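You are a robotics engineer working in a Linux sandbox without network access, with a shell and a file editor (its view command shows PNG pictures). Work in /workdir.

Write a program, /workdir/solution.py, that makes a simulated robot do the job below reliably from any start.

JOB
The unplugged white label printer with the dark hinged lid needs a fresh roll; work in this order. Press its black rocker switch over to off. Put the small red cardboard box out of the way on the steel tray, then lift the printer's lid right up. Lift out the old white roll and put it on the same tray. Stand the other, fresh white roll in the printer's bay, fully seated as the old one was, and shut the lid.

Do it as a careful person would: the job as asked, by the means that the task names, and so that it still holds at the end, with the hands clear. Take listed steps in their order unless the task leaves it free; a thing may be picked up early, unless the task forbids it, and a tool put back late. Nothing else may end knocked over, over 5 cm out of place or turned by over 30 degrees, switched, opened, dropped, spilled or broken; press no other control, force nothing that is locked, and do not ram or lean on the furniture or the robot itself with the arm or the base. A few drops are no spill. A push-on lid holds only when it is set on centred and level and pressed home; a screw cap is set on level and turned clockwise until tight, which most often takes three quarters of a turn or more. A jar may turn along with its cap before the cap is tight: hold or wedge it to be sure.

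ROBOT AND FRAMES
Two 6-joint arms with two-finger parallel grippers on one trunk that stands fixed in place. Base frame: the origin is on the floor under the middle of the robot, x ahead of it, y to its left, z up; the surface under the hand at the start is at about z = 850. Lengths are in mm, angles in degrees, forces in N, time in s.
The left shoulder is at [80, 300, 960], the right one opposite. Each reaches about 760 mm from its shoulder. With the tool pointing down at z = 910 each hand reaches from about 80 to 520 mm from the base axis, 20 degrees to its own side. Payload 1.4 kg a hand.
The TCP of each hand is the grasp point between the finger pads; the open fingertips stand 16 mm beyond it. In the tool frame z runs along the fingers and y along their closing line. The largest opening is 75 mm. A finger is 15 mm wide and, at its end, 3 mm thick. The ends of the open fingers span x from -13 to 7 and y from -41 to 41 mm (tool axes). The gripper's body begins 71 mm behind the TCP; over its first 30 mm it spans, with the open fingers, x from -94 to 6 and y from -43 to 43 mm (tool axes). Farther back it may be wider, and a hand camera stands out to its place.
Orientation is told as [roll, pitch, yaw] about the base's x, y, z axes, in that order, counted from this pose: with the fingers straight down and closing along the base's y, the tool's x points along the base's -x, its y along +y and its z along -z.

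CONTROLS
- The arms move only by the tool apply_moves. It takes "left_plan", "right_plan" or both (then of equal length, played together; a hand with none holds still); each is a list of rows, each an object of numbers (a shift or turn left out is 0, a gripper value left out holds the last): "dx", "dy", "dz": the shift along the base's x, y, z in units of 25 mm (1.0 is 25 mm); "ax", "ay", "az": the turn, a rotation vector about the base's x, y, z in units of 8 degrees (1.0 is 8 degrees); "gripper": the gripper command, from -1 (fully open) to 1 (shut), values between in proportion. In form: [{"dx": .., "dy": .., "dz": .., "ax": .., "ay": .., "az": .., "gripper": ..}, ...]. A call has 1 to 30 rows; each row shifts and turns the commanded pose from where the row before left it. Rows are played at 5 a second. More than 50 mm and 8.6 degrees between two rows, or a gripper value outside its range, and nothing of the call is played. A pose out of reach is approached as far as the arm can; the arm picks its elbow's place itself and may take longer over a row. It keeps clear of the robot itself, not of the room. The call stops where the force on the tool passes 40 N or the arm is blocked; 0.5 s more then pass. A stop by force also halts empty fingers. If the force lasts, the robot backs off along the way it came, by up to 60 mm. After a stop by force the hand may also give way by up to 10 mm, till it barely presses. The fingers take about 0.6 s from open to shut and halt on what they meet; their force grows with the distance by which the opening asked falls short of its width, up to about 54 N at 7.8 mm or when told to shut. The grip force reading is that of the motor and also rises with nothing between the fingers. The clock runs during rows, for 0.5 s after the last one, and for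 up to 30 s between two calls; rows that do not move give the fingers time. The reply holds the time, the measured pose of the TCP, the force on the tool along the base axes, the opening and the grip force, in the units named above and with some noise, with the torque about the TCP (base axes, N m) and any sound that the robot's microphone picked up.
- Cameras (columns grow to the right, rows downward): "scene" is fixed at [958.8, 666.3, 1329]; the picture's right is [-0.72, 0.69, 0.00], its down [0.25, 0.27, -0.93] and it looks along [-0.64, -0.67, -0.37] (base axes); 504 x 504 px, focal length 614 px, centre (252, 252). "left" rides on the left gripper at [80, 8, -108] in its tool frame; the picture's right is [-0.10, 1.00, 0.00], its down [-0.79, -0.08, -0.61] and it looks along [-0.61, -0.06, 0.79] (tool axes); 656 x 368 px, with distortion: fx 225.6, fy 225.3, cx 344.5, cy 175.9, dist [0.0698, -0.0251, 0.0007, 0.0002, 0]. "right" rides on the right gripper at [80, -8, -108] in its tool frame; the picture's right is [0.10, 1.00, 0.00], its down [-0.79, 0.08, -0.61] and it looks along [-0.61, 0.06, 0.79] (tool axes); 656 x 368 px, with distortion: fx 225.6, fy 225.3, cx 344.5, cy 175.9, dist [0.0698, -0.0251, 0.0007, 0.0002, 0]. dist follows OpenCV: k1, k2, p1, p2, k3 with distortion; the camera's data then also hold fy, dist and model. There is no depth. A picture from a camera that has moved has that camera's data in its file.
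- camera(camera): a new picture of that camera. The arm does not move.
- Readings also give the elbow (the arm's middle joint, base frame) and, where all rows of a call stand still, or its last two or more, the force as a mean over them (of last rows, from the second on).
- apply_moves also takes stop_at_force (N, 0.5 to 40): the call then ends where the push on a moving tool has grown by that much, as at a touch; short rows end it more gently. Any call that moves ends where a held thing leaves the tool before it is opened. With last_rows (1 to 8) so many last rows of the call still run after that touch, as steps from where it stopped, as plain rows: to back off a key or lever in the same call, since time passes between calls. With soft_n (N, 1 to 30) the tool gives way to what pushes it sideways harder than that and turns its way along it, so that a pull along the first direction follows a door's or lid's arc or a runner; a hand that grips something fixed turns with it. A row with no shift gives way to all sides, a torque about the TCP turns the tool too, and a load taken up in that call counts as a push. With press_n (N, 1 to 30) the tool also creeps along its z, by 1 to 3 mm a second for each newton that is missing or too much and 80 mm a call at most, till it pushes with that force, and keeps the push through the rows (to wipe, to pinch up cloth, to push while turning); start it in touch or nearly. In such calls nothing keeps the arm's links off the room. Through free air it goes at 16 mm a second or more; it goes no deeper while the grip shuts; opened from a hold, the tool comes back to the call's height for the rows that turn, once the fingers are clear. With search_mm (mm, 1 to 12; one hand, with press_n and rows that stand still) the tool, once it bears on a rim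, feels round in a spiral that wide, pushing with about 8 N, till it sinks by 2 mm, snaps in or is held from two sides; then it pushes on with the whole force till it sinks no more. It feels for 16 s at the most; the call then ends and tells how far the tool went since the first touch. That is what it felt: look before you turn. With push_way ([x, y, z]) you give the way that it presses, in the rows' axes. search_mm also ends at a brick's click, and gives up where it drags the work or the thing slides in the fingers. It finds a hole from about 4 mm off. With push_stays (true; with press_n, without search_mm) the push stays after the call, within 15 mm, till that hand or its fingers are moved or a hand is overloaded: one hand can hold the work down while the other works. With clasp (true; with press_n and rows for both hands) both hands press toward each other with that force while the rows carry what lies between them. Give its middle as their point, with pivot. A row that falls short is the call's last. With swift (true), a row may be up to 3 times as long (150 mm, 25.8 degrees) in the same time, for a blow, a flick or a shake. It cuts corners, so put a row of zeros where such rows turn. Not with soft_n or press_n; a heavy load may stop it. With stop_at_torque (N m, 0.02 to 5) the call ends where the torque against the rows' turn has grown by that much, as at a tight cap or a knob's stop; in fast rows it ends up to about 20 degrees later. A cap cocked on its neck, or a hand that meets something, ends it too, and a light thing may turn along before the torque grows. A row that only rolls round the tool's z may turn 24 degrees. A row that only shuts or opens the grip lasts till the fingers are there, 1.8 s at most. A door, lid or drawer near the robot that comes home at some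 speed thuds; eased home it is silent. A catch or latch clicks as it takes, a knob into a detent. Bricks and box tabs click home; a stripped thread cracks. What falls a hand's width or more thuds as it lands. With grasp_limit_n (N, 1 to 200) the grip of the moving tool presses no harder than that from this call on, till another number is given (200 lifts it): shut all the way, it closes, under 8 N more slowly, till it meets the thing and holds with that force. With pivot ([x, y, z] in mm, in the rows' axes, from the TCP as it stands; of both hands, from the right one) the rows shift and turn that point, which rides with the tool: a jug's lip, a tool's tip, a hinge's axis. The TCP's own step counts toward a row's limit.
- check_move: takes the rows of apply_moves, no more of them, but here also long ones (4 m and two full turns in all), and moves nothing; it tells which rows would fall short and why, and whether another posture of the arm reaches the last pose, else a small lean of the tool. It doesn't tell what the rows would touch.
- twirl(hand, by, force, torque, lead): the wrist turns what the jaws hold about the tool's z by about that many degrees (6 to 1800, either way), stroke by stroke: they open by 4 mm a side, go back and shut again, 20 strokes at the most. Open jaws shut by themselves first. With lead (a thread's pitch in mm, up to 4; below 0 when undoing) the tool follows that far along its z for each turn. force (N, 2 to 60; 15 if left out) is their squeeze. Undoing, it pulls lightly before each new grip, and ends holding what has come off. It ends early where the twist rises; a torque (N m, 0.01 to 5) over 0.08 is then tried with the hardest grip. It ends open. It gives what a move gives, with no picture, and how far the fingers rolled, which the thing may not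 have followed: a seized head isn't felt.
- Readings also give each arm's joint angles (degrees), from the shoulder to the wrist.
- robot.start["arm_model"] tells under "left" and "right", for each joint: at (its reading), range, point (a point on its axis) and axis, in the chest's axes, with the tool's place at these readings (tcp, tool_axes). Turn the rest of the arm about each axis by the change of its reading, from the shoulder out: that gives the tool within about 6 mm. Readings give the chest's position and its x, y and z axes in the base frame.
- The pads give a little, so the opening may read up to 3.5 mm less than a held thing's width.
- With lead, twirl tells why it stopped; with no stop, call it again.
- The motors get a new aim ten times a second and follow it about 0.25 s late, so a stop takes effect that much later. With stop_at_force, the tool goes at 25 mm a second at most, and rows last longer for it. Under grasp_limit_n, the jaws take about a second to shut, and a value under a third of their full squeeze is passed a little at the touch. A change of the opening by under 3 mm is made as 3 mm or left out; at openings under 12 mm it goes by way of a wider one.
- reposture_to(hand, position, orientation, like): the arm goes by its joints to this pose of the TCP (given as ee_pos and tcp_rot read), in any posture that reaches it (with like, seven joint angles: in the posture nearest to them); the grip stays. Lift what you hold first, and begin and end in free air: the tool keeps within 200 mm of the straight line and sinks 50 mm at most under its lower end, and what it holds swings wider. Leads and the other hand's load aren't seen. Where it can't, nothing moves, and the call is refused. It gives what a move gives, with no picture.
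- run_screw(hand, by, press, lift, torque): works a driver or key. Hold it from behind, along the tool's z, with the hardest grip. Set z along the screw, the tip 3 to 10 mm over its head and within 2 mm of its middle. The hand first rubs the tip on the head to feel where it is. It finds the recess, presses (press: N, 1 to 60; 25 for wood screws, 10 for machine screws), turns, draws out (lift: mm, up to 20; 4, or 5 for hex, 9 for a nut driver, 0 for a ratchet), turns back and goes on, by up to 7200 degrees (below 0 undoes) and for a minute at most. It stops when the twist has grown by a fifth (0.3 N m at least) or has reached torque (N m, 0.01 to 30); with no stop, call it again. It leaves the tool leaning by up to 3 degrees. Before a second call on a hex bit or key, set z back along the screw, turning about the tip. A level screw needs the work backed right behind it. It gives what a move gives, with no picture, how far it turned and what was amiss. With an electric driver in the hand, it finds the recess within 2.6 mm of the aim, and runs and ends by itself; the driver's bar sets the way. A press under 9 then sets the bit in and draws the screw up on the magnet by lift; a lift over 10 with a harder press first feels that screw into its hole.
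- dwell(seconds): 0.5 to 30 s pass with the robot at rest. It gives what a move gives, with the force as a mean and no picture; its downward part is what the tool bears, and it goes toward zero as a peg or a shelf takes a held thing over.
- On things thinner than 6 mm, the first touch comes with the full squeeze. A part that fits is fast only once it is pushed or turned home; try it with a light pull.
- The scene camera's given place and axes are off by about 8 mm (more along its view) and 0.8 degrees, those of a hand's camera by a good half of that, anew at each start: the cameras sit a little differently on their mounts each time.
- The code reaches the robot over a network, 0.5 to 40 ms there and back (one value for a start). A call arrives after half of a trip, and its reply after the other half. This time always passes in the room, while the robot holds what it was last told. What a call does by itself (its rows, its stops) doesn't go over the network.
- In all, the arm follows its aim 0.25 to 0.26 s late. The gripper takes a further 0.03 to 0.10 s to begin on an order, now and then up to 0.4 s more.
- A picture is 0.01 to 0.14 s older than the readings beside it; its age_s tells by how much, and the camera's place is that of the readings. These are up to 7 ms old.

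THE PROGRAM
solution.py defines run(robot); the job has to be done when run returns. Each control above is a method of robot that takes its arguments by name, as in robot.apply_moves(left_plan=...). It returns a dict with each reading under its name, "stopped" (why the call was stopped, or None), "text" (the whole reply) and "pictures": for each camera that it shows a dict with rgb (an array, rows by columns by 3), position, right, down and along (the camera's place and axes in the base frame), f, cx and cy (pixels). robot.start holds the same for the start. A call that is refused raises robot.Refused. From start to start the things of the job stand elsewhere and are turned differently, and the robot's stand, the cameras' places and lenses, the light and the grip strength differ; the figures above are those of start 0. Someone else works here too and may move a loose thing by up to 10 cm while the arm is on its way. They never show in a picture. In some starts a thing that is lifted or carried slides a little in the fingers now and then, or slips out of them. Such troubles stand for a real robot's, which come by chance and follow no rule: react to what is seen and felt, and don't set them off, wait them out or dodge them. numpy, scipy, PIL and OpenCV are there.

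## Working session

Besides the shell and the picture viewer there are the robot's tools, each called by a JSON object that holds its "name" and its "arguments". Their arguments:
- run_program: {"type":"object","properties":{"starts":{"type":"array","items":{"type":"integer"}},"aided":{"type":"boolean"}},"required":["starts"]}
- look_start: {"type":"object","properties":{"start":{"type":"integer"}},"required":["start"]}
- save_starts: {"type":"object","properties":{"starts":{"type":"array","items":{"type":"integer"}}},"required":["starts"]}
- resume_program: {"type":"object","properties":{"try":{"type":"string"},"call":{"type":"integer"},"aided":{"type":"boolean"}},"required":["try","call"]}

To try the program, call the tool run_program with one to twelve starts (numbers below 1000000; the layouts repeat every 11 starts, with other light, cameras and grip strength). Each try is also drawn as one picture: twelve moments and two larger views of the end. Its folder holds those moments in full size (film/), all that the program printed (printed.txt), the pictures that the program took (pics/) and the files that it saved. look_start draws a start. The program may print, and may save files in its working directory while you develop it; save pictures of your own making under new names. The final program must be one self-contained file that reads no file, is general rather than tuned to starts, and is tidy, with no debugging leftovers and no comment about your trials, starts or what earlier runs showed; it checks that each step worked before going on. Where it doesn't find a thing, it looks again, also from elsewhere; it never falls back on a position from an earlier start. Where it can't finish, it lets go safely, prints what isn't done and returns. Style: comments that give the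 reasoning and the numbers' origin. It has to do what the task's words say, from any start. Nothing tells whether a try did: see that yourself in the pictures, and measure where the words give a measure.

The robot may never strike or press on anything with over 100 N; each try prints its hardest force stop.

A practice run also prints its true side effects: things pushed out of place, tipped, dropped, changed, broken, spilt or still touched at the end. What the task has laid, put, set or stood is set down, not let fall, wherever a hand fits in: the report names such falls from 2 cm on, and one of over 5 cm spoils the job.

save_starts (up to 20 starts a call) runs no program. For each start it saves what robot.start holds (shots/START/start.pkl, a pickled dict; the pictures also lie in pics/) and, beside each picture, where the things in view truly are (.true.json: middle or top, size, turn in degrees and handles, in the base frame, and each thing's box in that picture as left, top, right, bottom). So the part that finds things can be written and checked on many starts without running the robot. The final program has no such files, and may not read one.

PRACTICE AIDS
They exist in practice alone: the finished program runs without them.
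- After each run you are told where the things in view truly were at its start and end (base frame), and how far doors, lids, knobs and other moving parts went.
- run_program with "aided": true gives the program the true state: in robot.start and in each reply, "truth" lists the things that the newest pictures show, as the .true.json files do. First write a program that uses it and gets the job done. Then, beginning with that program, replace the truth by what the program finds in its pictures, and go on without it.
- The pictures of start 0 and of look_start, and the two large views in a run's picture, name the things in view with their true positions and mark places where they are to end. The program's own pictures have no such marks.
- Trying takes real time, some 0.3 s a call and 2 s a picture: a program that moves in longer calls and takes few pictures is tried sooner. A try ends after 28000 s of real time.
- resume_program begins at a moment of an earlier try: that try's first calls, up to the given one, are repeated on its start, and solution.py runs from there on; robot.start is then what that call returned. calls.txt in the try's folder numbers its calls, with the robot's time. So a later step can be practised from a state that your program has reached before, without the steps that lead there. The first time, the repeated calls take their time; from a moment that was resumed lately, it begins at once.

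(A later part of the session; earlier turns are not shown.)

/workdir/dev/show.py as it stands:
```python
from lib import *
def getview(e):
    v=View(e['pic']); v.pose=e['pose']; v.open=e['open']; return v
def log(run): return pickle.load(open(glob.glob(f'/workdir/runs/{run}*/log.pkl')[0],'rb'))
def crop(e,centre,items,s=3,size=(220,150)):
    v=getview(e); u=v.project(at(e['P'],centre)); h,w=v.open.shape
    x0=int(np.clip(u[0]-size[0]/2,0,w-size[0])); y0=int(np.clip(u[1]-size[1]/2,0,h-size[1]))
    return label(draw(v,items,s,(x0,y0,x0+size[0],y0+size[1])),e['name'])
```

```bash
cd /workdir && ls runs | tail -20; ls runs/011_start4; cat dev/sm.sh; cut -c1-230 runs/011_start4/trace.txt | sed -n '/plan old/,$p' | head -70
```

```text
003_start3
004_start3
005_start1
005_start2
005_start4
006_start3
007_start3
008_start3
009_start3
009_start6
010_start0
010_start1
010_start2
010_start4
011_start10
011_start4
011_start5
011_start7
011_start8
011_start9
calls.txt
film
film.png
log.pkl
pics
printed.txt
solution.py
trace.txt
#!/bin/bash
# summary of the notable lines of traces
for d in "$@"; do echo "--- $d"; grep -E "lower|reply|False|plan|  lid|rocker|  load|  tray|approach - " /workdir/runs/$d/trace.txt | cut -c1-${W:-140}; done
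[81] plan old roll right [524.7 -79.3 948.7] h25 t58 r-0 None
[82] travel right [ 414.5 -131.  1033.3] h25 t58 r-0 err [ 1.1 -0.5  3.5] t 149.7
[83] look 23 right approach A [ 0.1 -1.6 -0.3] P [ 517.8 -135.7    0.3] red box [505.8 137.8 856.6] 21 old roll [526.2 -72.7 910. ]
[84] travel right [ 479.3  -94.5 1024. ] h25 t58 r-0 err [-3.1 -0.6 -6.8] t 152.0
[85] look 24 right approach A [ 0.   0.1 -0. ] P [ 517.8 -135.7    0.3] red box [507.9 139.6 855.6] 21 old roll [524.1 -73.8 910.7]
[88] look 25 right approach A [ 0.7  0.4 -0.3] P [ 517.8 -135.8    0.3]
[91] settle right [-1.1 -0.3 -1.2] -> [ 0.5  0.3 -0.2] 91
[91] == approach True
[93] grip right 0 52.9 [-0.1  0.2 -0. ]
[95] settle right [-1.5 -0.3 -5.2] -> [ 1.  -1.1  1.4] 95
[95] == pick True
[97] travel right [474.9 225.7 923.2] h45 t58 r0 err [-78.4  -7.6 135.5] t 175.5
[98] look 26 right put - [0. 0. 0.] P [ 517.8 -135.8    0.3]
[98]   load 0.66 42 [ 3.3 -1.1 -1.6] [-1.7  2.6  0.1]
[106] settle right [-73.3  -7.4 134.4] -> [-70.5 -13.1 119. ] 106
[107] look 27 right put - [0. 0. 0.] P [ 517.8 -135.8    0.3]
[107]   load 0.53 38 [ 1.3 -1.8 -1. ] [-0.7  1.8 -0. ]
[116] settle right [-70.5 -13.1 119. ] -> [-54.  -11.6 112. ] 116
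[118]      step [-52.3 -11.6 115.2] [-0.1 -0.7  2.7]
[119]   reply right None ['right hand out of reach, approached as far as the arm can: row 14 (row 14: the arm is stretched; short by 6.0 mm and 0.0 degrees)'] w 52.9 F [-3.6 -3.1 -1.7] [ 393.3  208.1 1123.2] h45 t61 r0
[119]      step [-76.5 -17.5  98.2] [-3.6 -3.1 -1.7]
[120]   reply right None ['right hand out of reach, approached as far as the arm can: row 1 (row 1: the arm is stretched; short by 35.0 mm and 0.0 degrees)'] w 52.9 F [-1.4 -3.9 -2. ] [ 390.7  208.  1131.7] h45 t62 r0
[120] lower right 133.2 [-79.  -17.5 239.4] [-1.4 -3.9 -2. ]
[123] travel right [469.8 225.5 924.4] h45 t61 r-1 err [-11.2 -15.7   8.4] t 249.5
[124] look 28 right put - [0. 0. 0.] P [ 517.8 -135.8    0.3] red box [516.1 145.5 857.2] 20
[124]   load 0.6 48 [ 1.1  4.2 -1.3] [ 7.2 -7.2 -0. ]
[128] settle right [-15.5 -16.8   5.7] -> [-19.6 -19.8   8.2] 128
[129] look 29 right put - [0. 0. 0.] P [ 517.8 -135.8    0.3] red box [511.5 143.5 856.8] 20
[129]   load 0.67 54 [-0.6 -0.1  0. ] [-0.4 -0.3 -0. ]
[133] settle right [-20.5 -19.6   8.2] -> [-16.2 -22.   10.2] 133
[134]      step [-17.7 -18.9   9.7] [-4.9 -6.1 -1.7]
[135]      step [-16.9 -21.5   9.3] [-6.  -7.3 -2.4]
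[136] lower right 27.7 [-30.1 -39.1  40.2] [ 5.1  5.8 -1.5]
[138] travel right [474.8 226.5 927.1] h45 t51 r0 err [-17.7 -23.9   9.1] t 282.0
[139] look 30 right put - [0. 0. 0.] P [ 517.8 -135.8    0.3] red box [500.8 140.7 856. ] 22
[139]   load 0.69 56 [-0.1 -0.2 -0. ] [-0.1 -0.  -0. ]
[143] settle right [-17.9 -24.    9.1] -> [-17.8 -22.1   8.9] 143
[144] look 31 right put - [0. 0. 0.] P [ 517.8 -135.8    0.3] red box [501.  141.7 856.1] 22
[144]   load 0.67 54 [ 0.2  0.1 -0. ] [-0.  -0.1 -0. ]
[148] settle right [-17.8 -21.9   8.9] -> [-18.6 -19.7   7.7] 148
[149]      step [-16.2 -21.4   9.7] [-4.4 -5.7 -1.3]
[150]      step [-16.2 -21.2   9.1] [1.6 1.3 0.4]
[151] lower right 27.7 [-30.  -37.9  40.4] [5.7 6.3 0. ]
[153] travel right [474.9 226.4 927.1] h46 t51 r0 err [-18.4 -22.4  12.2] t 314.0
[154] look 32 right put - [0. 0. 0.] P [ 517.8 -135.8    0.3] red box [499.8 141.6 855.9] 22
[154]   load 0.62 51 [ 2.4  2.4 -7.7] [-1.4  1.1  0.1]
[158] settle right [-14.7 -18.5   4.9] -> [-16.  -19.    7.3] 158
[159] look 33 right put - [0. 0. 0.] P [ 517.8 -135.8    0.3] red box [500.1 141.3 855.9] 22
[159]   load 0.61 50 [-0.8 -0.7  0.2] [-0.4  0.5  0. ]
[163] settle right [-16.4 -19.4   7.5] -> [-15.1 -19.4  10.3] 163
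[164]      step [-15.1 -20.5   8.1] [-3.6 -5.2  0.5]
[165]      step [-15.3 -18.4  10.4] [-2.7 -4.7 -0.8]
[166]      step [-16.2 -18.6   9.1] [-1.8 -1.   0.4]
[167] lower right 20.4 [-28.3 -33.6  32.5] [-0.5 -0.2 -3.1]
[169] travel right [471.6 222.9 934.2] h46 t53 r1 err [-13.7 -17.7   7.9] t 346.0
[170] look 34 right put - [0. 0. 0.] P [ 517.8 -135.8    0.3] red box [500.2 141.8 857.5] 22
[170]   load 0.68 57 [-2.8 -1.9 -2.8] [0.1 0.4 0.2]
[174] settle right [-16.1 -19.7   5. ] -> [-16.5 -19.8   8. ] 174
[175] look 35 right put - [0. 0. 0.] P [ 517.8 -135.8    0.3] red box [499.1 139.6 857.3] 22
[175]   load 0.69 60 [-0.6 -0.5 -0.1] [-0.6  0.7  0.1]
[179] settle right [-16.4 -19.8   8. ] -> [-16.4 -18.7   7.5] 179
[180]      step [-14.8 -19.3   8.4] [-5.3 -6.3 -1.8]
[181]      step [-13.3 -17.9  10.7] [0.4 0.  0.7]
[182]      step [-14.6 -19.    8.5] [-5.5 -7.9 -1.9]
[183] lower right 20.7 [-27.5 -34.4  31.4] [ 4.3  5.8 -0.5]
[185] travel right [473.9 224.9 937.2] h45 t55 r0 err [-14.7 -16.6  11.6] t 377.6
[186] look 36 right put - [0. 0. 0.] P [ 517.8 -135.8    0.3] red box [499.  140.3 857.3] 22
[186]   load 0.67 60 [ 0.6  0.5 -4.3] [-0.8  0.9 -0.1]
[190] settle right [-13.1 -15.2   7.5] -> [-13.9 -19.    7.4] 190
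[191] look 37 right put - [0. 0. 0.] P [ 517.8 -135.8    0.3] red box [498.2 140.7 857.6] 22
```

```bash
cd /workdir && sed -n '94,125p' runs/011_start4/calls.txt | cut -c1-400; cat runs/011_start4/printed.txt; ls runs/011_start4/film
```

```text
94 166.2 s apply_moves
95 167.4 s apply_moves
96 174.4 s apply_moves
97 175.5 s apply_moves
98 175.5 s camera
99 176.8 s apply_moves
100 180.1 s apply_moves
101 180.9 s apply_moves
102 185.4 s apply_moves
103 186.5 s apply_moves
104 189.6 s apply_moves
105 190.3 s apply_moves
106 195.2 s apply_moves
107 195.2 s camera
108 196.7 s apply_moves
109 199.2 s apply_moves
110 200.1 s apply_moves
111 206.6 s apply_moves
112 207.5 s apply_moves
113 214.1 s apply_moves
114 215.4 s apply_moves
115 221.9 s apply_moves
116 223.8 s apply_moves
117 230.4 s apply_moves
118 234.3 s apply_moves
119 237.6 s apply_moves
120 238.3 s apply_moves
121 244.8 s apply_moves
122 248.3 s apply_moves
123 249.5 s apply_moves
124 249.5 s camera
125 252.8 s apply_moves
Stopped: the old roll finds no rest. Not done: put the old roll on the tray; stand the fresh roll in the bay; shut the lid; clear the hands.
00_0s.png
01_16s.png
02_36s.png
03_66s.png
04_92s.png
05_118s.png
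06_160s.png
07_195s.png
08_248s.png
09_292s.png
10_364s.png
11_422s.png
```

View /workdir/runs/011_start4/film.png

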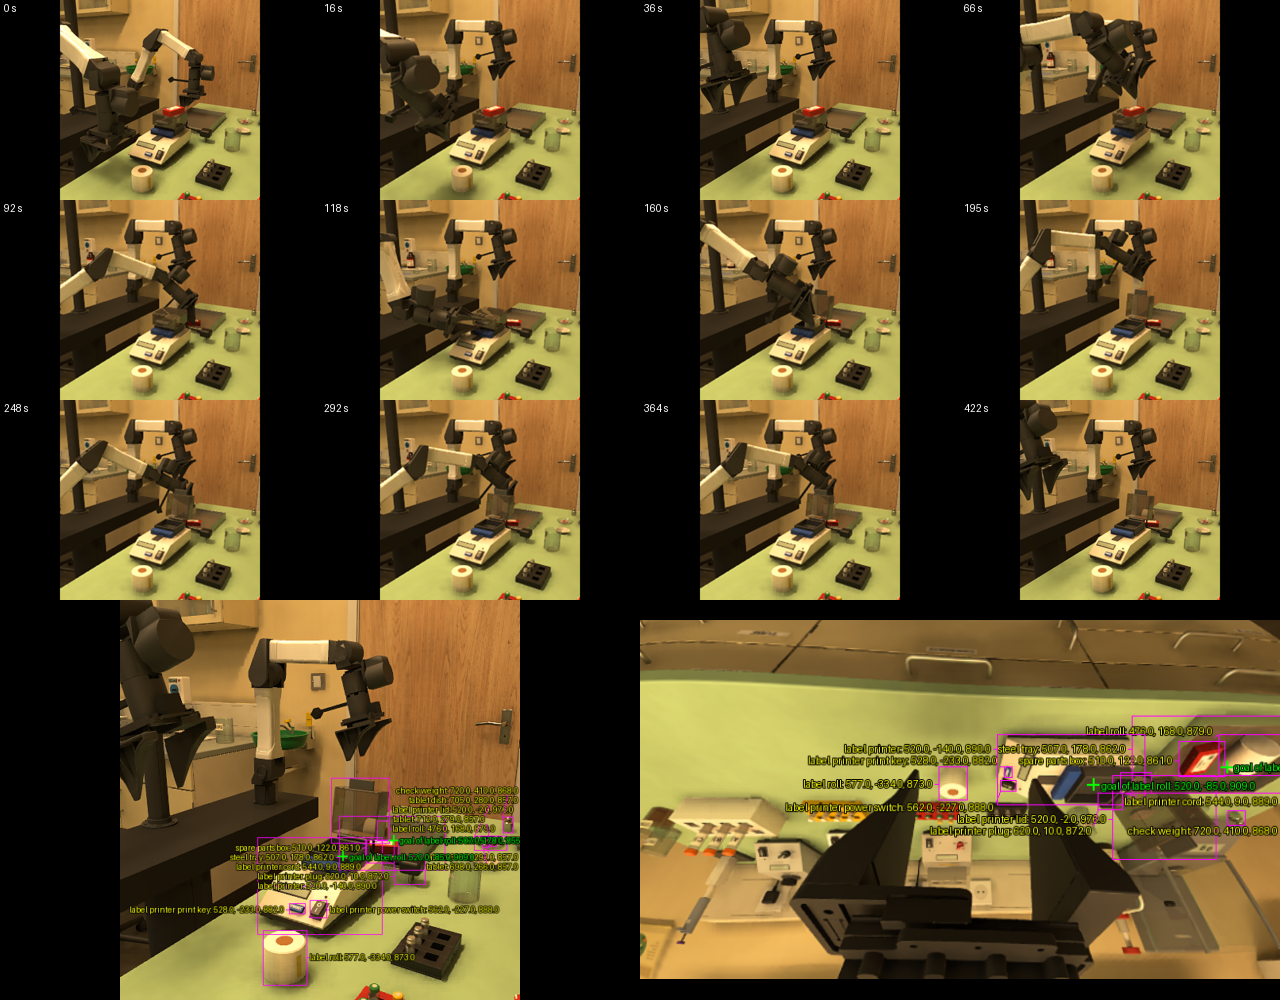

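```bash
cd /workdir && cp solution.py /tmp/sol_keep.py && cat > solution.py <<'EOF'
def run(robot):
    print(robot.start['text'])
    r = robot.check_move(right_plan=[{'dx':0.6,'dy':0.8,'dz':-0.3}])
    print('CHECK', r['text'])
    r = robot.apply_moves(right_plan=[{'dx':0.2,'dy':0.25,'dz':-0.1}]*3+[{'dx':0}])
    print(r['text'])
    r = robot.apply_moves(left_plan=[{'dx':-1,'dy':1,'dz':0.5}]*5+[{'dx':0}])
    print(r['text'])
    r = robot.apply_moves(right_plan=[{'dx':0.1,'dy':0.1,'dz':0.2}]*3+[{'dx':0}])
    print(r['text'])
EOF
cat > /tmp/p96.py <<'EOF'
def run(robot):
    print(robot.start['text'])
EOF
```

```text
(no output)
```

{"name": "resume_program", "arguments": {"try": "011_start4", "call": 123}}

```text
start 4: the program ran to its end; ended at 254 s after 4 calls; force stops 0; side effects: label roll is still touched; picture: runs/012_start4/film.png
truly, at the start (base frame, mm): label printer power switch middle [562.0, -227.0, 888.0], turned to 7.0 degrees (shut -7.0, open 7.0); spare parts box middle [543.0, -100.0, 984.0], turned -106.0 degrees; steel tray middle [520.0, 180.0, 862.0], turned 0.0 degrees; label printer lid middle [520.0, -87.0, 959.0], turned to -0.0 degrees (shut 0.0, open 100.0); label roll middle [577.0, -334.0, 873.0], turned 75.0 degrees; label roll bay top [520.0, -85.0, 909.0], turned 0.0 degrees; label printer print key middle [528.0, -233.0, 882.0], slid to -0.0 (shut 0.0, open 3.0); label printer middle [520.0, -140.0, 890.0], turned 0.0 degrees; tablet middle [698.0, 292.0, 857.0], turned 53.0 degrees; tablet middle [698.0, 266.0, 857.0], turned -46.0 degrees; tablet dish middle [705.0, 280.0, 857.0], turned -90.0 degrees; green-capped vial middle [706.0, -344.0, 869.0], turned -105.0 degrees; tablet middle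 [712.0, 279.0, 857.0], turned 36.0 degrees; crimp-top vial middle [706.0, -228.0, 869.0], turned -90.0 degrees; label drawer middle [674.0, -340.0, 721.0], slid to 0.0 (shut 0.0, open 458.0); crimp-top vial middle [706.0, -200.0, 869.0], turned -90.0 degrees
truly, at the end (base frame, mm): label printer power switch middle [562.0, -227.0, 888.0], turned to -7.0 degrees (shut -7.0, open 7.0); spare parts box middle [514.0, 136.0, 861.0], turned -160.0 degrees; steel tray middle [520.0, 180.0, 862.0], turned 0.0 degrees; label printer lid middle [520.0, -2.0, 976.0], turned to 100.0 degrees (shut 0.0, open 100.0); label roll middle [489.0, 236.0, 915.0], turned -163.0 degrees; label roll middle [577.0, -334.0, 873.0], turned 75.0 degrees; label roll bay top [520.0, -85.0, 909.0], turned 0.0 degrees; tablet middle [698.0, 266.0, 857.0], turned -46.0 degrees; tablet middle [698.0, 292.0, 857.0], turned 53.0 degrees; label printer cord middle [544.0, 9.0, 889.0]; tablet dish middle [705.0, 280.0, 857.0], turned -90.0 degrees; tablet middle [712.0, 279.0, 857.0], turned 36.0 degrees; weighing dish middle [720.0, 160.0, 857.0], turned -90.0 degrees; label printer plug middle [620.0, 10.0, 872.0], turned -89.0 degrees; vial drawer middle [674.0, 220.0, 721.0], slid to 0.0 (shut 0.0, open 458.0); check weight middle [720.0, 410.0, 868.0], turned -90.0 degrees
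truly, parts that move: label printer power switch turns from -7 (shut) to 7 (open) degrees: 7 at the start, -7 to 7 on the way, -7 at the end; label printer lid turns from 0 (shut) to 100 (open) degrees: -0 at the start, -0 to 100 on the way, 100 at the end; label printer print key slides from 0 (shut) to 3 (open) mm: -0 at the start, -0 to -0 on the way, -0 at the end; label drawer slides from 0 (shut) to 458 (open) mm: 0 at the start, 0 to 0 on the way, 0 at the end; vial drawer slides from 0 (shut) to 458 (open) mm: 0 at the start, 0 to 0 on the way, 0 at the end
0, 0.0, 0.0], [0.0, 1.0, 0.0], [0.0, 0.0, 1.0]]
CHECK every row is in reach
time: 250.8
left_ee_pos: [355.7, 300.4, 1030.5]
left_tcp_rot: [1.7, -16.8, -1.5]
left_contact_force: [1.1, -0.1, -1.0]
left_ft_torque: [0.03, -0.12, 0.08]
left_gripper_width: 75.0
left_finger_force: 0.0
left_joint angles: [0.9, 0.2, 0.0, 92.3, 70.7, 91.5, -0.6]
left_elbow: [81.2, 300.2, 1224.0]
right_ee_pos: [480.7, 228.0, 930.0]
right_tcp_rot: [-5.0, -60.7, 49.7]
right_contact_force: [-5.1, -7.2, -1.2]
right_ft_torque: [0.05, 0.0, -0.01]
right_gripper_width: 52.9
right_finger_force: 21.6
right_joint angles: [53.4, 55.4, 0.0, 53.7, 10.3, 98.2, 1.8]
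right_elbow: [202.0, -109.0, 1110.1]
right joints allow a turn about the tool's z of: [110.0, -120.0]
chest position: [-0.1, 0.2, 959.8]
chest axes: [[1.0, 0.0, 0.0], [0.0, 1.0, 0.0], [0.0, 0.0, 1.0]]
time: 252.4
left_ee_pos: [243.0, 411.3, 1082.8]
left_tcp_rot: [1.2, -16.0, -2.0]
left_contact_force: [-0.7, -0.6, -2.3]
left_ft_torque: [0.01, -0.01, 0.07]
left_gripper_width: 75.0
left_finger_force: 0.1
left_joint angles: [-31.0, -12.4, 0.0, 90.6, 87.6, 82.4, -31.9]
left_elbow: [28.9, 280.8, 1218.0]
left hand out of reach, approached as far as the arm can: row 5 (row 5: joint 4 at its end (1 is at the shoulder); short by 21.0 mm and 0.0 degrees)
right_ee_pos: [480.7, 228.1, 930.1]
right_tcp_rot: [-5.0, -60.7, 49.7]
right_contact_force: [-4.3, -7.1, -0.4]
right_ft_torque: [0.07, 0.01, 0.02]
right_gripper_width: 52.9
right_finger_force: 21.3
right_joint angles: [53.4, 55.4, 0.0, 53.7, 10.3, 98.2, 1.8]
right_elbow: [202.0, -109.0, 1110.1]
left joints allow a turn about the tool's z of: [80.0, -90.0]
chest position: [-0.1, 0.2, 959.8]
chest axes: [[1.0, 0.0, 0.0], [0.0, 1.0, 0.0], [0.0, 0.0, 1.0]]
time: 253.7
left_ee_pos: [243.1, 411.2, 1082.9]
left_tcp_rot: [1.3, -16.0, -2.1]
left_contact_force: [-0.1, -1.4, -1.0]
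left_ft_torque: [0.01, 0.01, 0.06]
left_gripper_width: 75.0
left_finger_force: 0.1
left_joint angles: [-30.9, -12.4, 0.0, 90.6, 87.6, 82.4, -31.9]
left_elbow: [28.9, 280.8, 1218.0]
right_ee_pos: [487.6, 236.6, 945.1]
right_tcp_rot: [-5.0, -60.7, 49.7]
right_contact_force: [-5.6, -7.8, -2.0]
right_ft_torque: [0.09, 0.0, 0.01]
right_gripper_width: 52.9
right_finger_force: 21.7
right_joint angles: [53.3, 59.5, 0.0, 42.6, 17.3, 98.2, 1.8]
right_elbow: [207.9, -101.0, 1093.8]
right joints allow a turn about the tool's z of: [110.0, -120.0]
chest position: [-0.1, 0.2, 959.8]
chest axes: [[1.0, 0.0, 0.0], [0.0, 1.0, 0.0], [0.0, 0.0, 1.0]]
```

```bash
cd /workdir && cat > solution.py <<'EOF'
def run(robot):
    def show(r): print(' | '.join(l for l in r['text'].split('\n') if not l.startswith(('chest','left_','right_ft','right_g','right_fi'))))
    show(robot.start)
    r = robot.check_move(right_plan=[{'dx':3,'dy':0.3,'dz':-5}])
    print('CHECK', r['text'])
    r = robot.apply_moves(right_plan=[{'dx':0}]*3)
    show(r)
    r = robot.apply_moves(left_plan=[{'dx':-0.5,'dy':1.5,'dz':0.5}]*4+[{'dx':0}])
    show(r)
    r = robot.apply_moves(right_plan=[{'dx':0}]*3)
    show(r)
EOF
```

```text
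(no output)
```

{"name": "resume_program", "arguments": {"try": "011_start4", "call": 96}}

```text
start 4: the program ran to its end; ended at 178 s after 4 calls; force stops 0; side effects: label roll is still touched; picture: runs/013_start4/film.png
truly, at the start (base frame, mm): label printer power switch middle [562.0, -227.0, 888.0], turned to 7.0 degrees (shut -7.0, open 7.0); spare parts box middle [543.0, -100.0, 984.0], turned -106.0 degrees; steel tray middle [520.0, 180.0, 862.0], turned 0.0 degrees; label printer lid middle [520.0, -87.0, 959.0], turned to -0.0 degrees (shut 0.0, open 100.0); label roll middle [577.0, -334.0, 873.0], turned 75.0 degrees; label roll bay top [520.0, -85.0, 909.0], turned 0.0 degrees; label printer print key middle [528.0, -233.0, 882.0], slid to -0.0 (shut 0.0, open 3.0); label printer middle [520.0, -140.0, 890.0], turned 0.0 degrees; tablet middle [698.0, 292.0, 857.0], turned 53.0 degrees; tablet middle [698.0, 266.0, 857.0], turned -46.0 degrees; tablet dish middle [705.0, 280.0, 857.0], turned -90.0 degrees; green-capped vial middle [706.0, -344.0, 869.0], turned -105.0 degrees; tablet middle [712.0, 279.0, 857.0], turned 36.0 degrees; crimp-top vial middle [706.0, -228.0, 869.0], turned -90.0 degrees; label drawer middle [674.0, -340.0, 721.0], slid to 0.0 (shut 0.0, open 458.0); crimp-top vial middle [706.0, -200.0, 869.0], turned -90.0 degrees
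truly, at the end (base frame, mm): label printer power switch middle [562.0, -227.0, 888.0], turned to -7.0 degrees (shut -7.0, open 7.0); spare parts box middle [514.0, 136.0, 861.0], turned -160.0 degrees; steel tray middle [520.0, 180.0, 862.0], turned 0.0 degrees; label printer lid middle [520.0, -2.0, 976.0], turned to 100.0 degrees (shut 0.0, open 100.0); label roll middle [393.0, 217.0, 1051.0], turned -165.0 degrees; label roll middle [577.0, -334.0, 873.0], turned 75.0 degrees; label roll bay top [520.0, -85.0, 909.0], turned 0.0 degrees; label printer cord middle [544.0, 9.0, 889.0]; label printer plug middle [620.0, 10.0, 872.0], turned -89.0 degrees; tablet middle [698.0, 266.0, 857.0], turned -46.0 degrees; tablet middle [698.0, 292.0, 857.0], turned 53.0 degrees; tablet dish middle [705.0, 280.0, 857.0], turned -90.0 degrees; tablet middle [712.0, 279.0, 857.0], turned 36.0 degrees; weighing dish middle [720.0, 160.0, 857.0], turned -90.0 degrees; label printer middle [520.0, -140.0, 890.0], turned 0.0 degrees; check weight middle [720.0, 410.0, 868.0], turned -90.0 degrees
truly, parts that move: label printer power switch turns from -7 (shut) to 7 (open) degrees: 7 at the start, -7 to 7 on the way, -7 at the end; label printer lid turns from 0 (shut) to 100 (open) degrees: -0 at the start, -0 to 100 on the way, 100 at the end; label printer print key slides from 0 (shut) to 3 (open) mm: -0 at the start, -0 to -0 on the way, -0 at the end; label drawer slides from 0 (shut) to 458 (open) mm: 0 at the start, 0 to 0 on the way, 0 at the end; vial drawer slides from 0 (shut) to 458 (open) mm: 0 at the start, 0 to 0 on the way, 0 at the end
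time: 174.4 | right_ee_pos: [400.7, 210.3, 1078.0] | right_tcp_rot: [-4.6, -58.0, 47.9] | right_contact_force: [-2.0, -9.1, -3.8] | right_joint angles: [59.7, 44.5, 0.0, 37.0, 41.6, 104.6, 6.5] | right_elbow: [163.0, -123.0, 1147.8] | right hand out of reach, approached as far as the arm can: row 23 (row 23: the arm would meet the other arm; short by 3.0 mm and 0.0 degrees) | right joints allow a turn about the tool's z of: [110.0, 0.0]
CHECK every row is in reach
time: 175.5 | right_ee_pos: [400.7, 210.3, 1078.0] | right_tcp_rot: [-4.6, -58.0, 47.9] | right_contact_force: [-2.7, -8.8, -3.7] | right_mean force: [-2.46, -8.62, -3.05] | right_joint angles: [59.7, 44.5, 0.0, 36.9, 41.6, 104.6, 6.5] | right_elbow: [163.0, -123.0, 1147.8] | right joints allow a turn about the tool's z of: [110.0, 0.0]
time: 177.0 | right_ee_pos: [393.2, 215.7, 1077.1] | right_tcp_rot: [-4.3, -57.9, 48.7] | right_contact_force: [-3.6, -6.7, -3.0] | right_joint angles: [60.5, 44.7, 0.0, 36.9, 41.6, 104.3, 6.5] | right_elbow: [161.0, -121.2, 1148.3] | left joints allow a turn about the tool's z of: [80.0, -160.0]
time: 178.1 | right_ee_pos: [393.2, 215.8, 1077.1] | right_tcp_rot: [-4.3, -57.9, 48.7] | right_contact_force: [-3.1, -6.7, -2.9] | right_mean force: [-3.53, -7.05, -3.14] | right_joint angles: [60.5, 44.7, 0.0, 36.9, 41.6, 104.3, 6.5] | right_elbow: [161.0, -121.2, 1148.3] | right joints allow a turn about the tool's z of: [110.0, -120.0]
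```

```bash
cd /workdir && cat runs/013_start4/printed.txt
```

```text
time: 174.4 | right_ee_pos: [400.7, 210.3, 1078.0] | right_tcp_rot: [-4.6, -58.0, 47.9] | right_contact_force: [-2.0, -9.1, -3.8] | right_joint angles: [59.7, 44.5, 0.0, 37.0, 41.6, 104.6, 6.5] | right_elbow: [163.0, -123.0, 1147.8] | right hand out of reach, approached as far as the arm can: row 23 (row 23: the arm would meet the other arm; short by 3.0 mm and 0.0 degrees) | right joints allow a turn about the tool's z of: [110.0, 0.0]
CHECK every row is in reach
time: 175.5 | right_ee_pos: [400.7, 210.3, 1078.0] | right_tcp_rot: [-4.6, -58.0, 47.9] | right_contact_force: [-2.7, -8.8, -3.7] | right_mean force: [-2.46, -8.62, -3.05] | right_joint angles: [59.7, 44.5, 0.0, 36.9, 41.6, 104.6, 6.5] | right_elbow: [163.0, -123.0, 1147.8] | right joints allow a turn about the tool's z of: [110.0, 0.0]
time: 177.0 | right_ee_pos: [393.2, 215.7, 1077.1] | right_tcp_rot: [-4.3, -57.9, 48.7] | right_contact_force: [-3.6, -6.7, -3.0] | right_joint angles: [60.5, 44.7, 0.0, 36.9, 41.6, 104.3, 6.5] | right_elbow: [161.0, -121.2, 1148.3] | left joints allow a turn about the tool's z of: [80.0, -160.0]
time: 178.1 | right_ee_pos: [393.2, 215.8, 1077.1] | right_tcp_rot: [-4.3, -57.9, 48.7] | right_contact_force: [-3.1, -6.7, -2.9] | right_mean force: [-3.53, -7.05, -3.14] | right_joint angles: [60.5, 44.7, 0.0, 36.9, 41.6, 104.3, 6.5] | right_elbow: [161.0, -121.2, 1148.3] | right joints allow a turn about the tool's z of: [110.0, -120.0]
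```

```bash
cd /workdir && cp /tmp/sol_keep.py solution.py; cut -c1-200 runs/011_start8/trace.txt | tail -42 | head -30; cat dev/v.py
```

```text
[161]   lid 98.0 0.92
[164] look 37 left approach - [0. 0. 0.] P [472.1 -38.    0.4] fresh roll [475.7  11.7 910.2]
[164]   lid 98.0 0.82
[167] settle left [ 0.4  0.7 -1. ] -> [-0.2 -1.   0.4] 167
[167] == approach True
[168] grip left 14.0 16.2 [ 0.1 -0.1 -0.7]
[170] look 38 left swing_lid A [ 0.7  1.1 -0.2] P [472.1 -38.    0.4] fresh roll [470.5  17.5 910.2]
[172] look 39 left swing_lid A [ 0.6 -0.5  0.6] P [472.1 -37.9   0.4]
[173]   reply left None ['heard: thud'] w 13.1 F [-0.7  1.3  1.7] [455.3 -44.6 951.1] h21 t77 r93
[175] grip left 28.0 28.2 [-1.  1. -5.]
[177] look 40 left swing_lid A [-0.4 -0.5  0.3] P [472.1 -37.9   0.4]
[177]   lid 50.0 0.25
[178] travel left [403.4 -60.4 966.3] h20 t75 r90 err [ 1.5  0.2 -6.5] t 318.2
[179] look 41 left approach A [-0.4  0.  -0.9] P [472.1 -37.9   0.4]
[179]   lid 2.0 0.44
[182] look 42 left approach A [-0.2 -0.2 -0.2] P [472.1 -37.9   0.4]
[182]   lid 1.0 0.37
[187] settle left [-0.9 -0.7  3.7] -> [ 0.5 -0.1 -0.5] 187
[187] == approach True
[188] grip left 14.0 13.4 [-1.   1.9 -0.6]
[190] look 43 left swing_lid A [0.7 0.6 0.3] P [472.1 -37.9   0.4]
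[192] look 44 left swing_lid A [-0.1 -0.2  0.3] P [472.1 -37.9   0.4]
[195] grip left 28.0 28.4 [-1.   1.3  0.6]
[197] look 45 left swing_lid A [0.  0.2 0.1] P [472.1 -37.9   0.4]
[197]   lid 51.0 0.24
[198] travel left [403.4 -60.4 966.3] h20 t75 r90 err [-0.2 -0.1 -0.3] t 342.1
[199] look 46 left approach A [-0.  -0.1  0.3] P [472.1 -37.9   0.4]
[199]   lid 47.0 0.25
[199] == approach False
[200] travel left [403.4 -60.4 966.3] h20 t75 r90 err [-0.7  1.   0.3] t 344.0
from show import *
# v.py run idx... : log pictures with outlines
run=sys.argv[1]; L=log(run); ims=[]; s=float(os.environ.get('S',1))
for i in map(int,sys.argv[2:]):
    e=L[i]; v=getview(e); items=[]
    if os.environ.get('O','1')=='1':
        items=[(PRINTER+plain(LID,swung(e['lid'])),e['P'])]+[(BOX if n=='red box' else ROLL,T) for n,T in e['things'].items() if T is not None]
    im=draw(v,items,s) if s==int(s) else cv2.resize(draw(v,items,2),None,fx=s/2,fy=s/2,interpolation=cv2.INTER_AREA)
    ims.append(label(im,e['name']))
sheet(ims,'/tmp/v.png',int(os.environ.get('C',2)))
```

```bash
cd /workdir && cut -c1-200 runs/011_start10/trace.txt | sed -n '/switch_off/,/plan old/p' | head -80
```

```text
[22] look 6 right switch_off A [0. 0. 0.] P [522.7 -35.8   0.2] fresh roll [ 642.  -170.8  851.2]
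[22]   rocker -6.563869779624899
[22] == switch_off None
[23] travel right [ 350. -300. 1030.] h0 t15 r0 err [-0.4 -0.5  1.2] t 38.0
[24] look 7 right lookouts A [0.9 0.8 1.7] P [523.4 -35.7   0.2] red box [537.3  26.2 974.2] 81
[24] plan red box right [536.5  20.8 990.7] h81 t66 r-0 0
[25] travel right [ 517.1 -103.  1093.8] h81 t66 r-0 err [-0.5 -1.2 -0.2] t 50.1
[26] look 8 right approach - [0. 0. 0.] P [523.4 -35.7   0.2] red box [537.3  26.2 974.2] 81
[27] travel right [ 528.7  -28.9 1083.8] h81 t66 r-0 err [ 0.1 -0.9 -0.1] t 52.0
[28] look 9 right approach - [0. 0. 0.] P [523.4 -35.7   0.2]
[28] == approach False
[28] == pick False
[29] travel right [ 350. -300. 1030.] h0 t15 r0 err [2.8 0.7 1.7] t 57.0
[30] look 10 right lookouts A [-0.2  0.1 -0.4] P [523.3 -35.7   0.2] red box [529.8  17.2 976.9] 81
[30] plan red box right [528.9  11.8 993.4] h81 t66 r-0 0
[31] travel right [ 509.  -111.8 1096.5] h81 t66 r-0 err [ 0.3  0.7 -2.3] t 70.1
[32] look 11 right approach - [0. 0. 0.] P [523.3 -35.7   0.2] red box [529.8  17.2 976.9] 81
[33] travel right [ 520.9  -37.8 1086.5] h81 t66 r-0 err [-0.4 -0.8  1.9] t 72.0
[34] look 12 right approach - [0. 0. 0.] P [523.3 -35.7   0.2] red box [539.5  50.  973.6] 75
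[34] == approach False
[34] == pick False
[34] plan red box right [538.1  44.9 990.9] h75 t62 r0 0
[35] travel right [ 525.5   -2.  1074.8] h75 t62 r0 err [-1.6 -0.3 -1.4] t 81.7
[36] look 13 right approach - [0. 0. 0.] P [523.3 -35.7   0.2] red box [542.4  49.1 972.6] 91
[36] == approach False
[36] == pick False
[36] plan red box left [538.4  49.1 992.5] h1 t42 r0 None
[37] travel right [ 350. -300. 1030.] h0 t15 r0 err [ 1.6 -2.4 -0.6] t 93.8
[38] travel left [ 426.6   47.9 1043.3] h1 t42 r0 err [ 2.8  2.8 -2.1] t 97.2
[39] look 14 left approach A [ 2.3  3.6 -3.7] P [521.  -36.5   0.4] red box [530.5  19.8 976. ] 84
[39] == approach False
[39] == pick False
[39] plan red box right [529.9  14.4 992.5] h84 t66 r-0 0
[40] travel left [ 350.  300. 1030.] h0 t15 r0 err [-0.5  0.8 -1.6] t 107.9
[41] travel right [ 524.3  -35.6 1085.6] h84 t66 r-0 err [-1.2  1.1  2.1] t 112.5
[42] look 15 right approach - [0. 0. 0.] P [521.  -36.5   0.4]
[42] == approach False
[42] == pick False
[43] travel right [ 350. -300. 1030.] h0 t15 r0 err [-1.7 -0.9 -2.7] t 117.4
[44] look 16 right lookouts A [-0.1 -0.1 -0.1] P [521.  -36.5   0.4] red box [530.5  19.8 976. ] 84
[44] plan red box right [529.9  14.4 992.5] h84 t66 r-0 0
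[45] travel right [ 524.3  -35.6 1085.6] h84 t66 r-0 err [-2.1  1.8 -0.4] t 128.7
[46] look 17 right approach - [0. 0. 0.] P [521.  -36.5   0.4]
[46] == approach False
[46] == pick False
[47] travel right [ 350. -300. 1030.] h0 t15 r0 err [ 2.2 -1.1  2.3] t 133.7
[48] look 18 right lookouts A [-0.  -0.5 -0.5] P [521.  -36.5   0.4] red box [530.5  19.8 976. ] 84
[48] plan red box right [529.9  14.4 992.5] h84 t66 r-0 0
[49] travel right [ 524.3  -35.6 1085.6] h84 t66 r-0 err [-1.9  0.9  0.5] t 146.8
[50] look 19 right approach - [0. 0. 0.] P [521.  -36.5   0.4]
[50] == approach False
[50] == pick False
[51] travel right [ 350. -300. 1030.] h0 t15 r0 err [ 0.1 -0.5  0.9] t 151.8
[52] look 20 right lookouts A [-0.1  0.2 -0.1] P [521.  -36.5   0.4] red box [530.5  19.8 976. ] 84
[52] plan red box right [529.9  14.4 992.5] h84 t66 r-0 0
[53] travel right [ 524.3  -35.6 1085.6] h84 t66 r-0 err [ 0.6  0.4 -2.9] t 165.1
[54] look 21 right approach - [0. 0. 0.] P [521.  -36.5   0.4] red box [532.3  24.3 980. ] 83
[57] look 22 right approach - [0. 0. 0.] P [521.  -36.5   0.4]
[62] settle right [-0.7 -0.1  3. ] -> [-0.2 -0.  -0.2] 62
[62] == approach True
[64] grip right 0 34.4 [0.7 0.3 0.2]
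[65] settle right [ 0.1  0.1 -3.7] -> [ 0.1  0.1 -3.7] 65
[65] == pick True
[66] travel right [ 515.3   20.4 1010. ] h0 t66 r0 err [-1.2  0.6  2.5] t 185.7
[67] look 23 right put - [0. 0. 0.] P [521.  -36.5   0.4] fresh roll [ 642.  -170.8  851.2]
[67]   load 0.89 35 [ 0.2  1.1 -0.7] [-0.1 -0.7 -0.2]
[68] settle right [-1.1  1.8  1.7] -> [-0.1  0.7 -1. ] 68
[69]      step [1.  0.3 0.8] [-1.1  1.3  2.2]
[70]      step [ 0.7 -0.4  1. ] [-0.1 -0.3  2.8]
[71]      step [0.5 1.4 2.6] [0.2 0.4 2. ]
[72]      step [1.6 2.  5.9] [3.3 4.3 1.8]
[73]      step [2.5 2.4 8.3] [0.8 1.6 3.9]
[74]      step [ 3.6  3.5 10.1] [-0.4  0.7  3.1]
[75]      step [2.6 0.5 0.8] [ 0.7  1.4 -2.1]
[76] lower right 6.1 [2.6 0.4 6.4] [-0.5  0.  -0.2]
[77] grip right 61.6 61.4 [0. 0. 0.]
[79] look 24 right let_go - [0. 0. 0.] P [521.  -36.5   0.4] red box [550.8  22.4 972.1] 0
[79] == put True
[79] plan red box left [546.5  22.3 991.6] h0 t46 r-0 None
[80] travel right [ 350. -300. 1030.] h0 t15 r0 err [ 0.1 -1.   1.5] t 212.7
```

```bash
cd /workdir/dev && python v.py 011_start10 8 9 12 13 21 22 && cp /tmp/v.png /tmp/v1.png && O=0 python v.py 011_start8 40 41 42 46 && cp /tmp/v.png /tmp/v2.png
```

```text
(no output)
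```

View /tmp/v1.png

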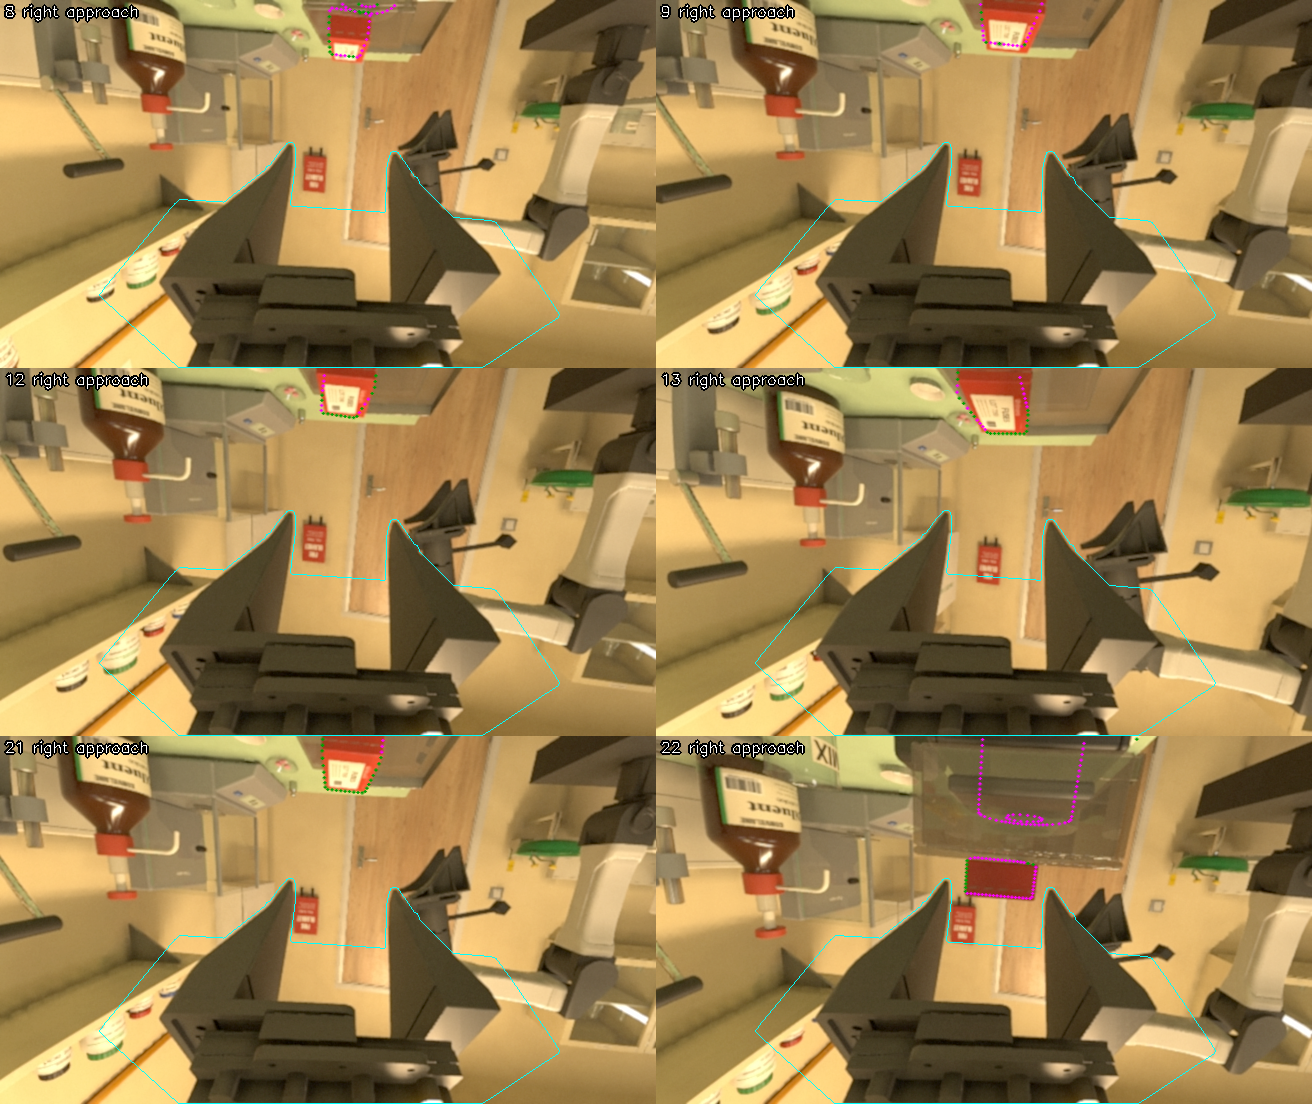

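View /tmp/v2.png

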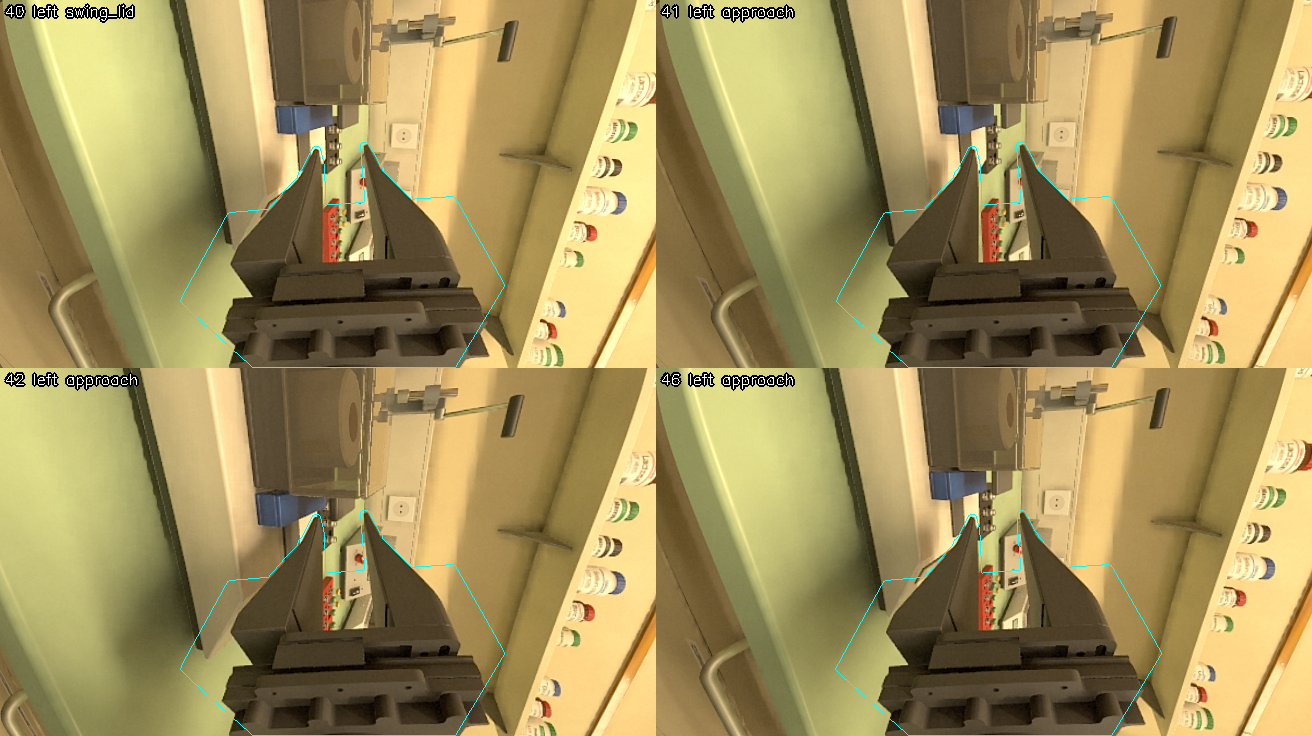

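```bash
cd /workdir/dev && cat show.py t_track.py; cat /tmp/t_plan.py; cat ed.py; sed -n 1,60p c2.py
```

```text
from lib import *
def getview(e):
    v=View(e['pic']); v.pose=e['pose']; v.open=e['open']; return v
def log(run): return pickle.load(open(glob.glob(f'/workdir/runs/{run}*/log.pkl')[0],'rb'))
def crop(e,centre,items,s=3,size=(220,150)):
    v=getview(e); u=v.project(at(e['P'],centre)); h,w=v.open.shape
    x0=int(np.clip(u[0]-size[0]/2,0,w-size[0])); y0=int(np.clip(u[1]-size[1]/2,0,h-size[1]))
    return label(draw(v,items,s,(x0,y0,x0+size[0],y0+size[1])),e['name'])
from c2 import *
run=sys.argv[1]; L=log(run)
true={'old roll':lambda i:level((0,55,59)),'fresh roll':lambda i:level((37,-193,0)),'red box':lambda i:level((10,62,125),-41) if i<11 else level((-60,325,2),-7)}
rng=np.random.default_rng(0)
for i,e in enumerate(L[:36]):
    v=getview(e); W=FW(e['P'],e['lid']); W.tray=e['tray']; out=[e['name']]
    for n,f in true.items():
        if n==e['load']: continue
        T=e['P']@f(i); sh=BOX if n=='red box' else ROLL
        v.others=plain(PRINTER,W.printer)+plain(LID,W.printer@swung(W.lid))+([] if W.tray is None else plain(TRAY_WALLS,W.tray))
        r=[]
        for off in (6,45):
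            a=rng.uniform(0,6.3); G=shift(off*np.cos(a),off*np.sin(a),0)@T
            fit=search(v,sh,[G],slides(12,2),1.5,[1,1,4,5,5,1.5])
            if fit and fit.count>5: r.append(f'{off}: {fit.match:.2f}/{fit.count:.0f}/{fit.share:.1f} {gap(T,fit.pose)[0]}')
        if r: out.append(n[:5]+' '+' '.join(r))
    print(' | '.join(out))
import sys,time; sys.path.insert(0,'/workdir/dev')
from c2 import *
class A(Arm):
    def __init__(s,name): s.name=name; s.side=1 if name=='left' else -1; s.error=np.zeros(12); s.load=None
def desc(T):
    z=T[:3,2]; h=np.degrees(np.arctan2(z[1],z[0])); t=np.degrees(np.arccos(-z[2])); r=rotvec(aimed(h,t).T@T[:3,:3])[2]; return f'h{h:.0f} t{t:.0f} r{r:.0f}'
def turns(spot,step=10): return np.array([level(spot,yaw) for yaw in range(0,360,step)])
for i in range(11):
    tr=truth(i); W=FW(tr['P']); W.arms=[A('left'),A('right')]; I=np.eye(4)
    box,old,fresh=red_box(),label_roll('old'),label_roll('fresh'); W.things=[box,old,fresh]
    box.pose=tp(tr['spare parts box'],I); fresh.pose=level(at(tp(tr['fresh'],I))); W.tray=level((*tr['steel tray']['centre'][:2],850),tr['steel tray']['yaw'])
    t0=time.time(); a,T=plan_press(W); out=[f'{i} P{at(W.printer)[:2]} press {a.name} {desc(PANEL@T)}']
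    def tray(th): return W.tray@np.vstack([turns(s) for s in grid((-34,0,34),(-72,-45,45,72),(2,)) if all(o is th or o.pose is None or norm(at(o.pose)-at(W.tray,s))>75 for o in W.things)])
    def go(th,targets,stops):
        for _ in range(3):
            a,G,stop=plan_move(W,th,targets(),stops); tk=handling(W,a,th,np.array([th.pose@G]))[0]; d=desc(th.pose@G)
            c=targets() if stop is None else th.alike(stops[stop])
            m=handling(W,a,th,c@G); th.pose=c[m.argmax()]; out.append(f'{th.name} {a.name} {d} {tk:.2f} -> {"stop" if stop is not None else ""} {desc(th.pose@G)} {m.max():.2f}')
            if stop is None: break
    go(box,lambda:tray(box),W.printer@turns((0,57,LID_TOP)))
    a,T=plan_cage(W); out.append(f'lid {a.name} {desc(T)}'); W.lid=100
    old.pose=W.printer@shift(BAY); go(old,lambda:tray(old),None)
    go(fresh,lambda:W.printer@turns(BAY,5),None)
    print('\n    '.join(out),round(time.time()-t0,1))
def sub(p,*pairs):
    p='/workdir/dev/src/'+p if '/' not in p else p
    s=open(p).read()
    for a,b in zip(pairs[::2],pairs[1::2]):
        assert s.count(a)==1,(p,a,s.count(a)); s=s.replace(a,b)
    open(p,'w').write(s)
def between(p,a,b,new):
    p='/workdir/dev/src/'+p
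    s=open(p).read(); i=s.index(a); j=s.index(b,i) if b else len(s); open(p,'w').write(s[:i]+new+s[j:])
from show import *
import time
class FW(World):
    def __init__(s,P,lid=0): s.state=np.r_[at(P)[:2],yaw_of(P)]; s.lid=lid; s.tray=None; s.things=[]; s.known=True
def tp(t,C): return C@level((*t['centre'][:2],t['foot_top_z'][0]),t['yaw'])
if __name__=='__main__':
  for e in log('007')+log('006'):
    v=getview(e); tr=e['truth']; la=tr['label printer lid']['now']; W=FW(e['P'],la); C=e['P']@shift(-520,90,-850); t0=time.time()
    out=[e['name']]
    for f in see_boxes(W,v):
        d,w=gap(tp(tr['spare parts box'],C),f.pose); out.append(f'box {f.match:.2f} {f.count:.0f} {d} {(w[2]+90)%180-90:.1f}')
    for f in see_rolls(W,v):
        d=min((gap(tp(tr[k],C),f.pose)[0] for k in('old','fresh') if k in tr),key=norm); out.append(f'roll {f.match:.2f} {f.count:.0f} {d}')
    if e['name'].startswith(('home','scene','box over','box left','old over','old left')):
        s,T=see_tray(W,[v]); d,w=gap(tp(tr['steel tray'],C),T); out.append(f'tray {s:.2f} {d} {(yaw_of(T)-tr["steel tray"]["yaw"]+90)%180-90:.1f}')
    r=see_rocker(W,v); out+=[f'rocker {r:.1f} ({tr["label printer power switch"]["now"]})'] if r else []
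    a,s=see_lid(W,v); out.append(f'lid {a} ({la}) {s:.2f}')
    print(' | '.join(out),round(time.time()-t0,1))
```

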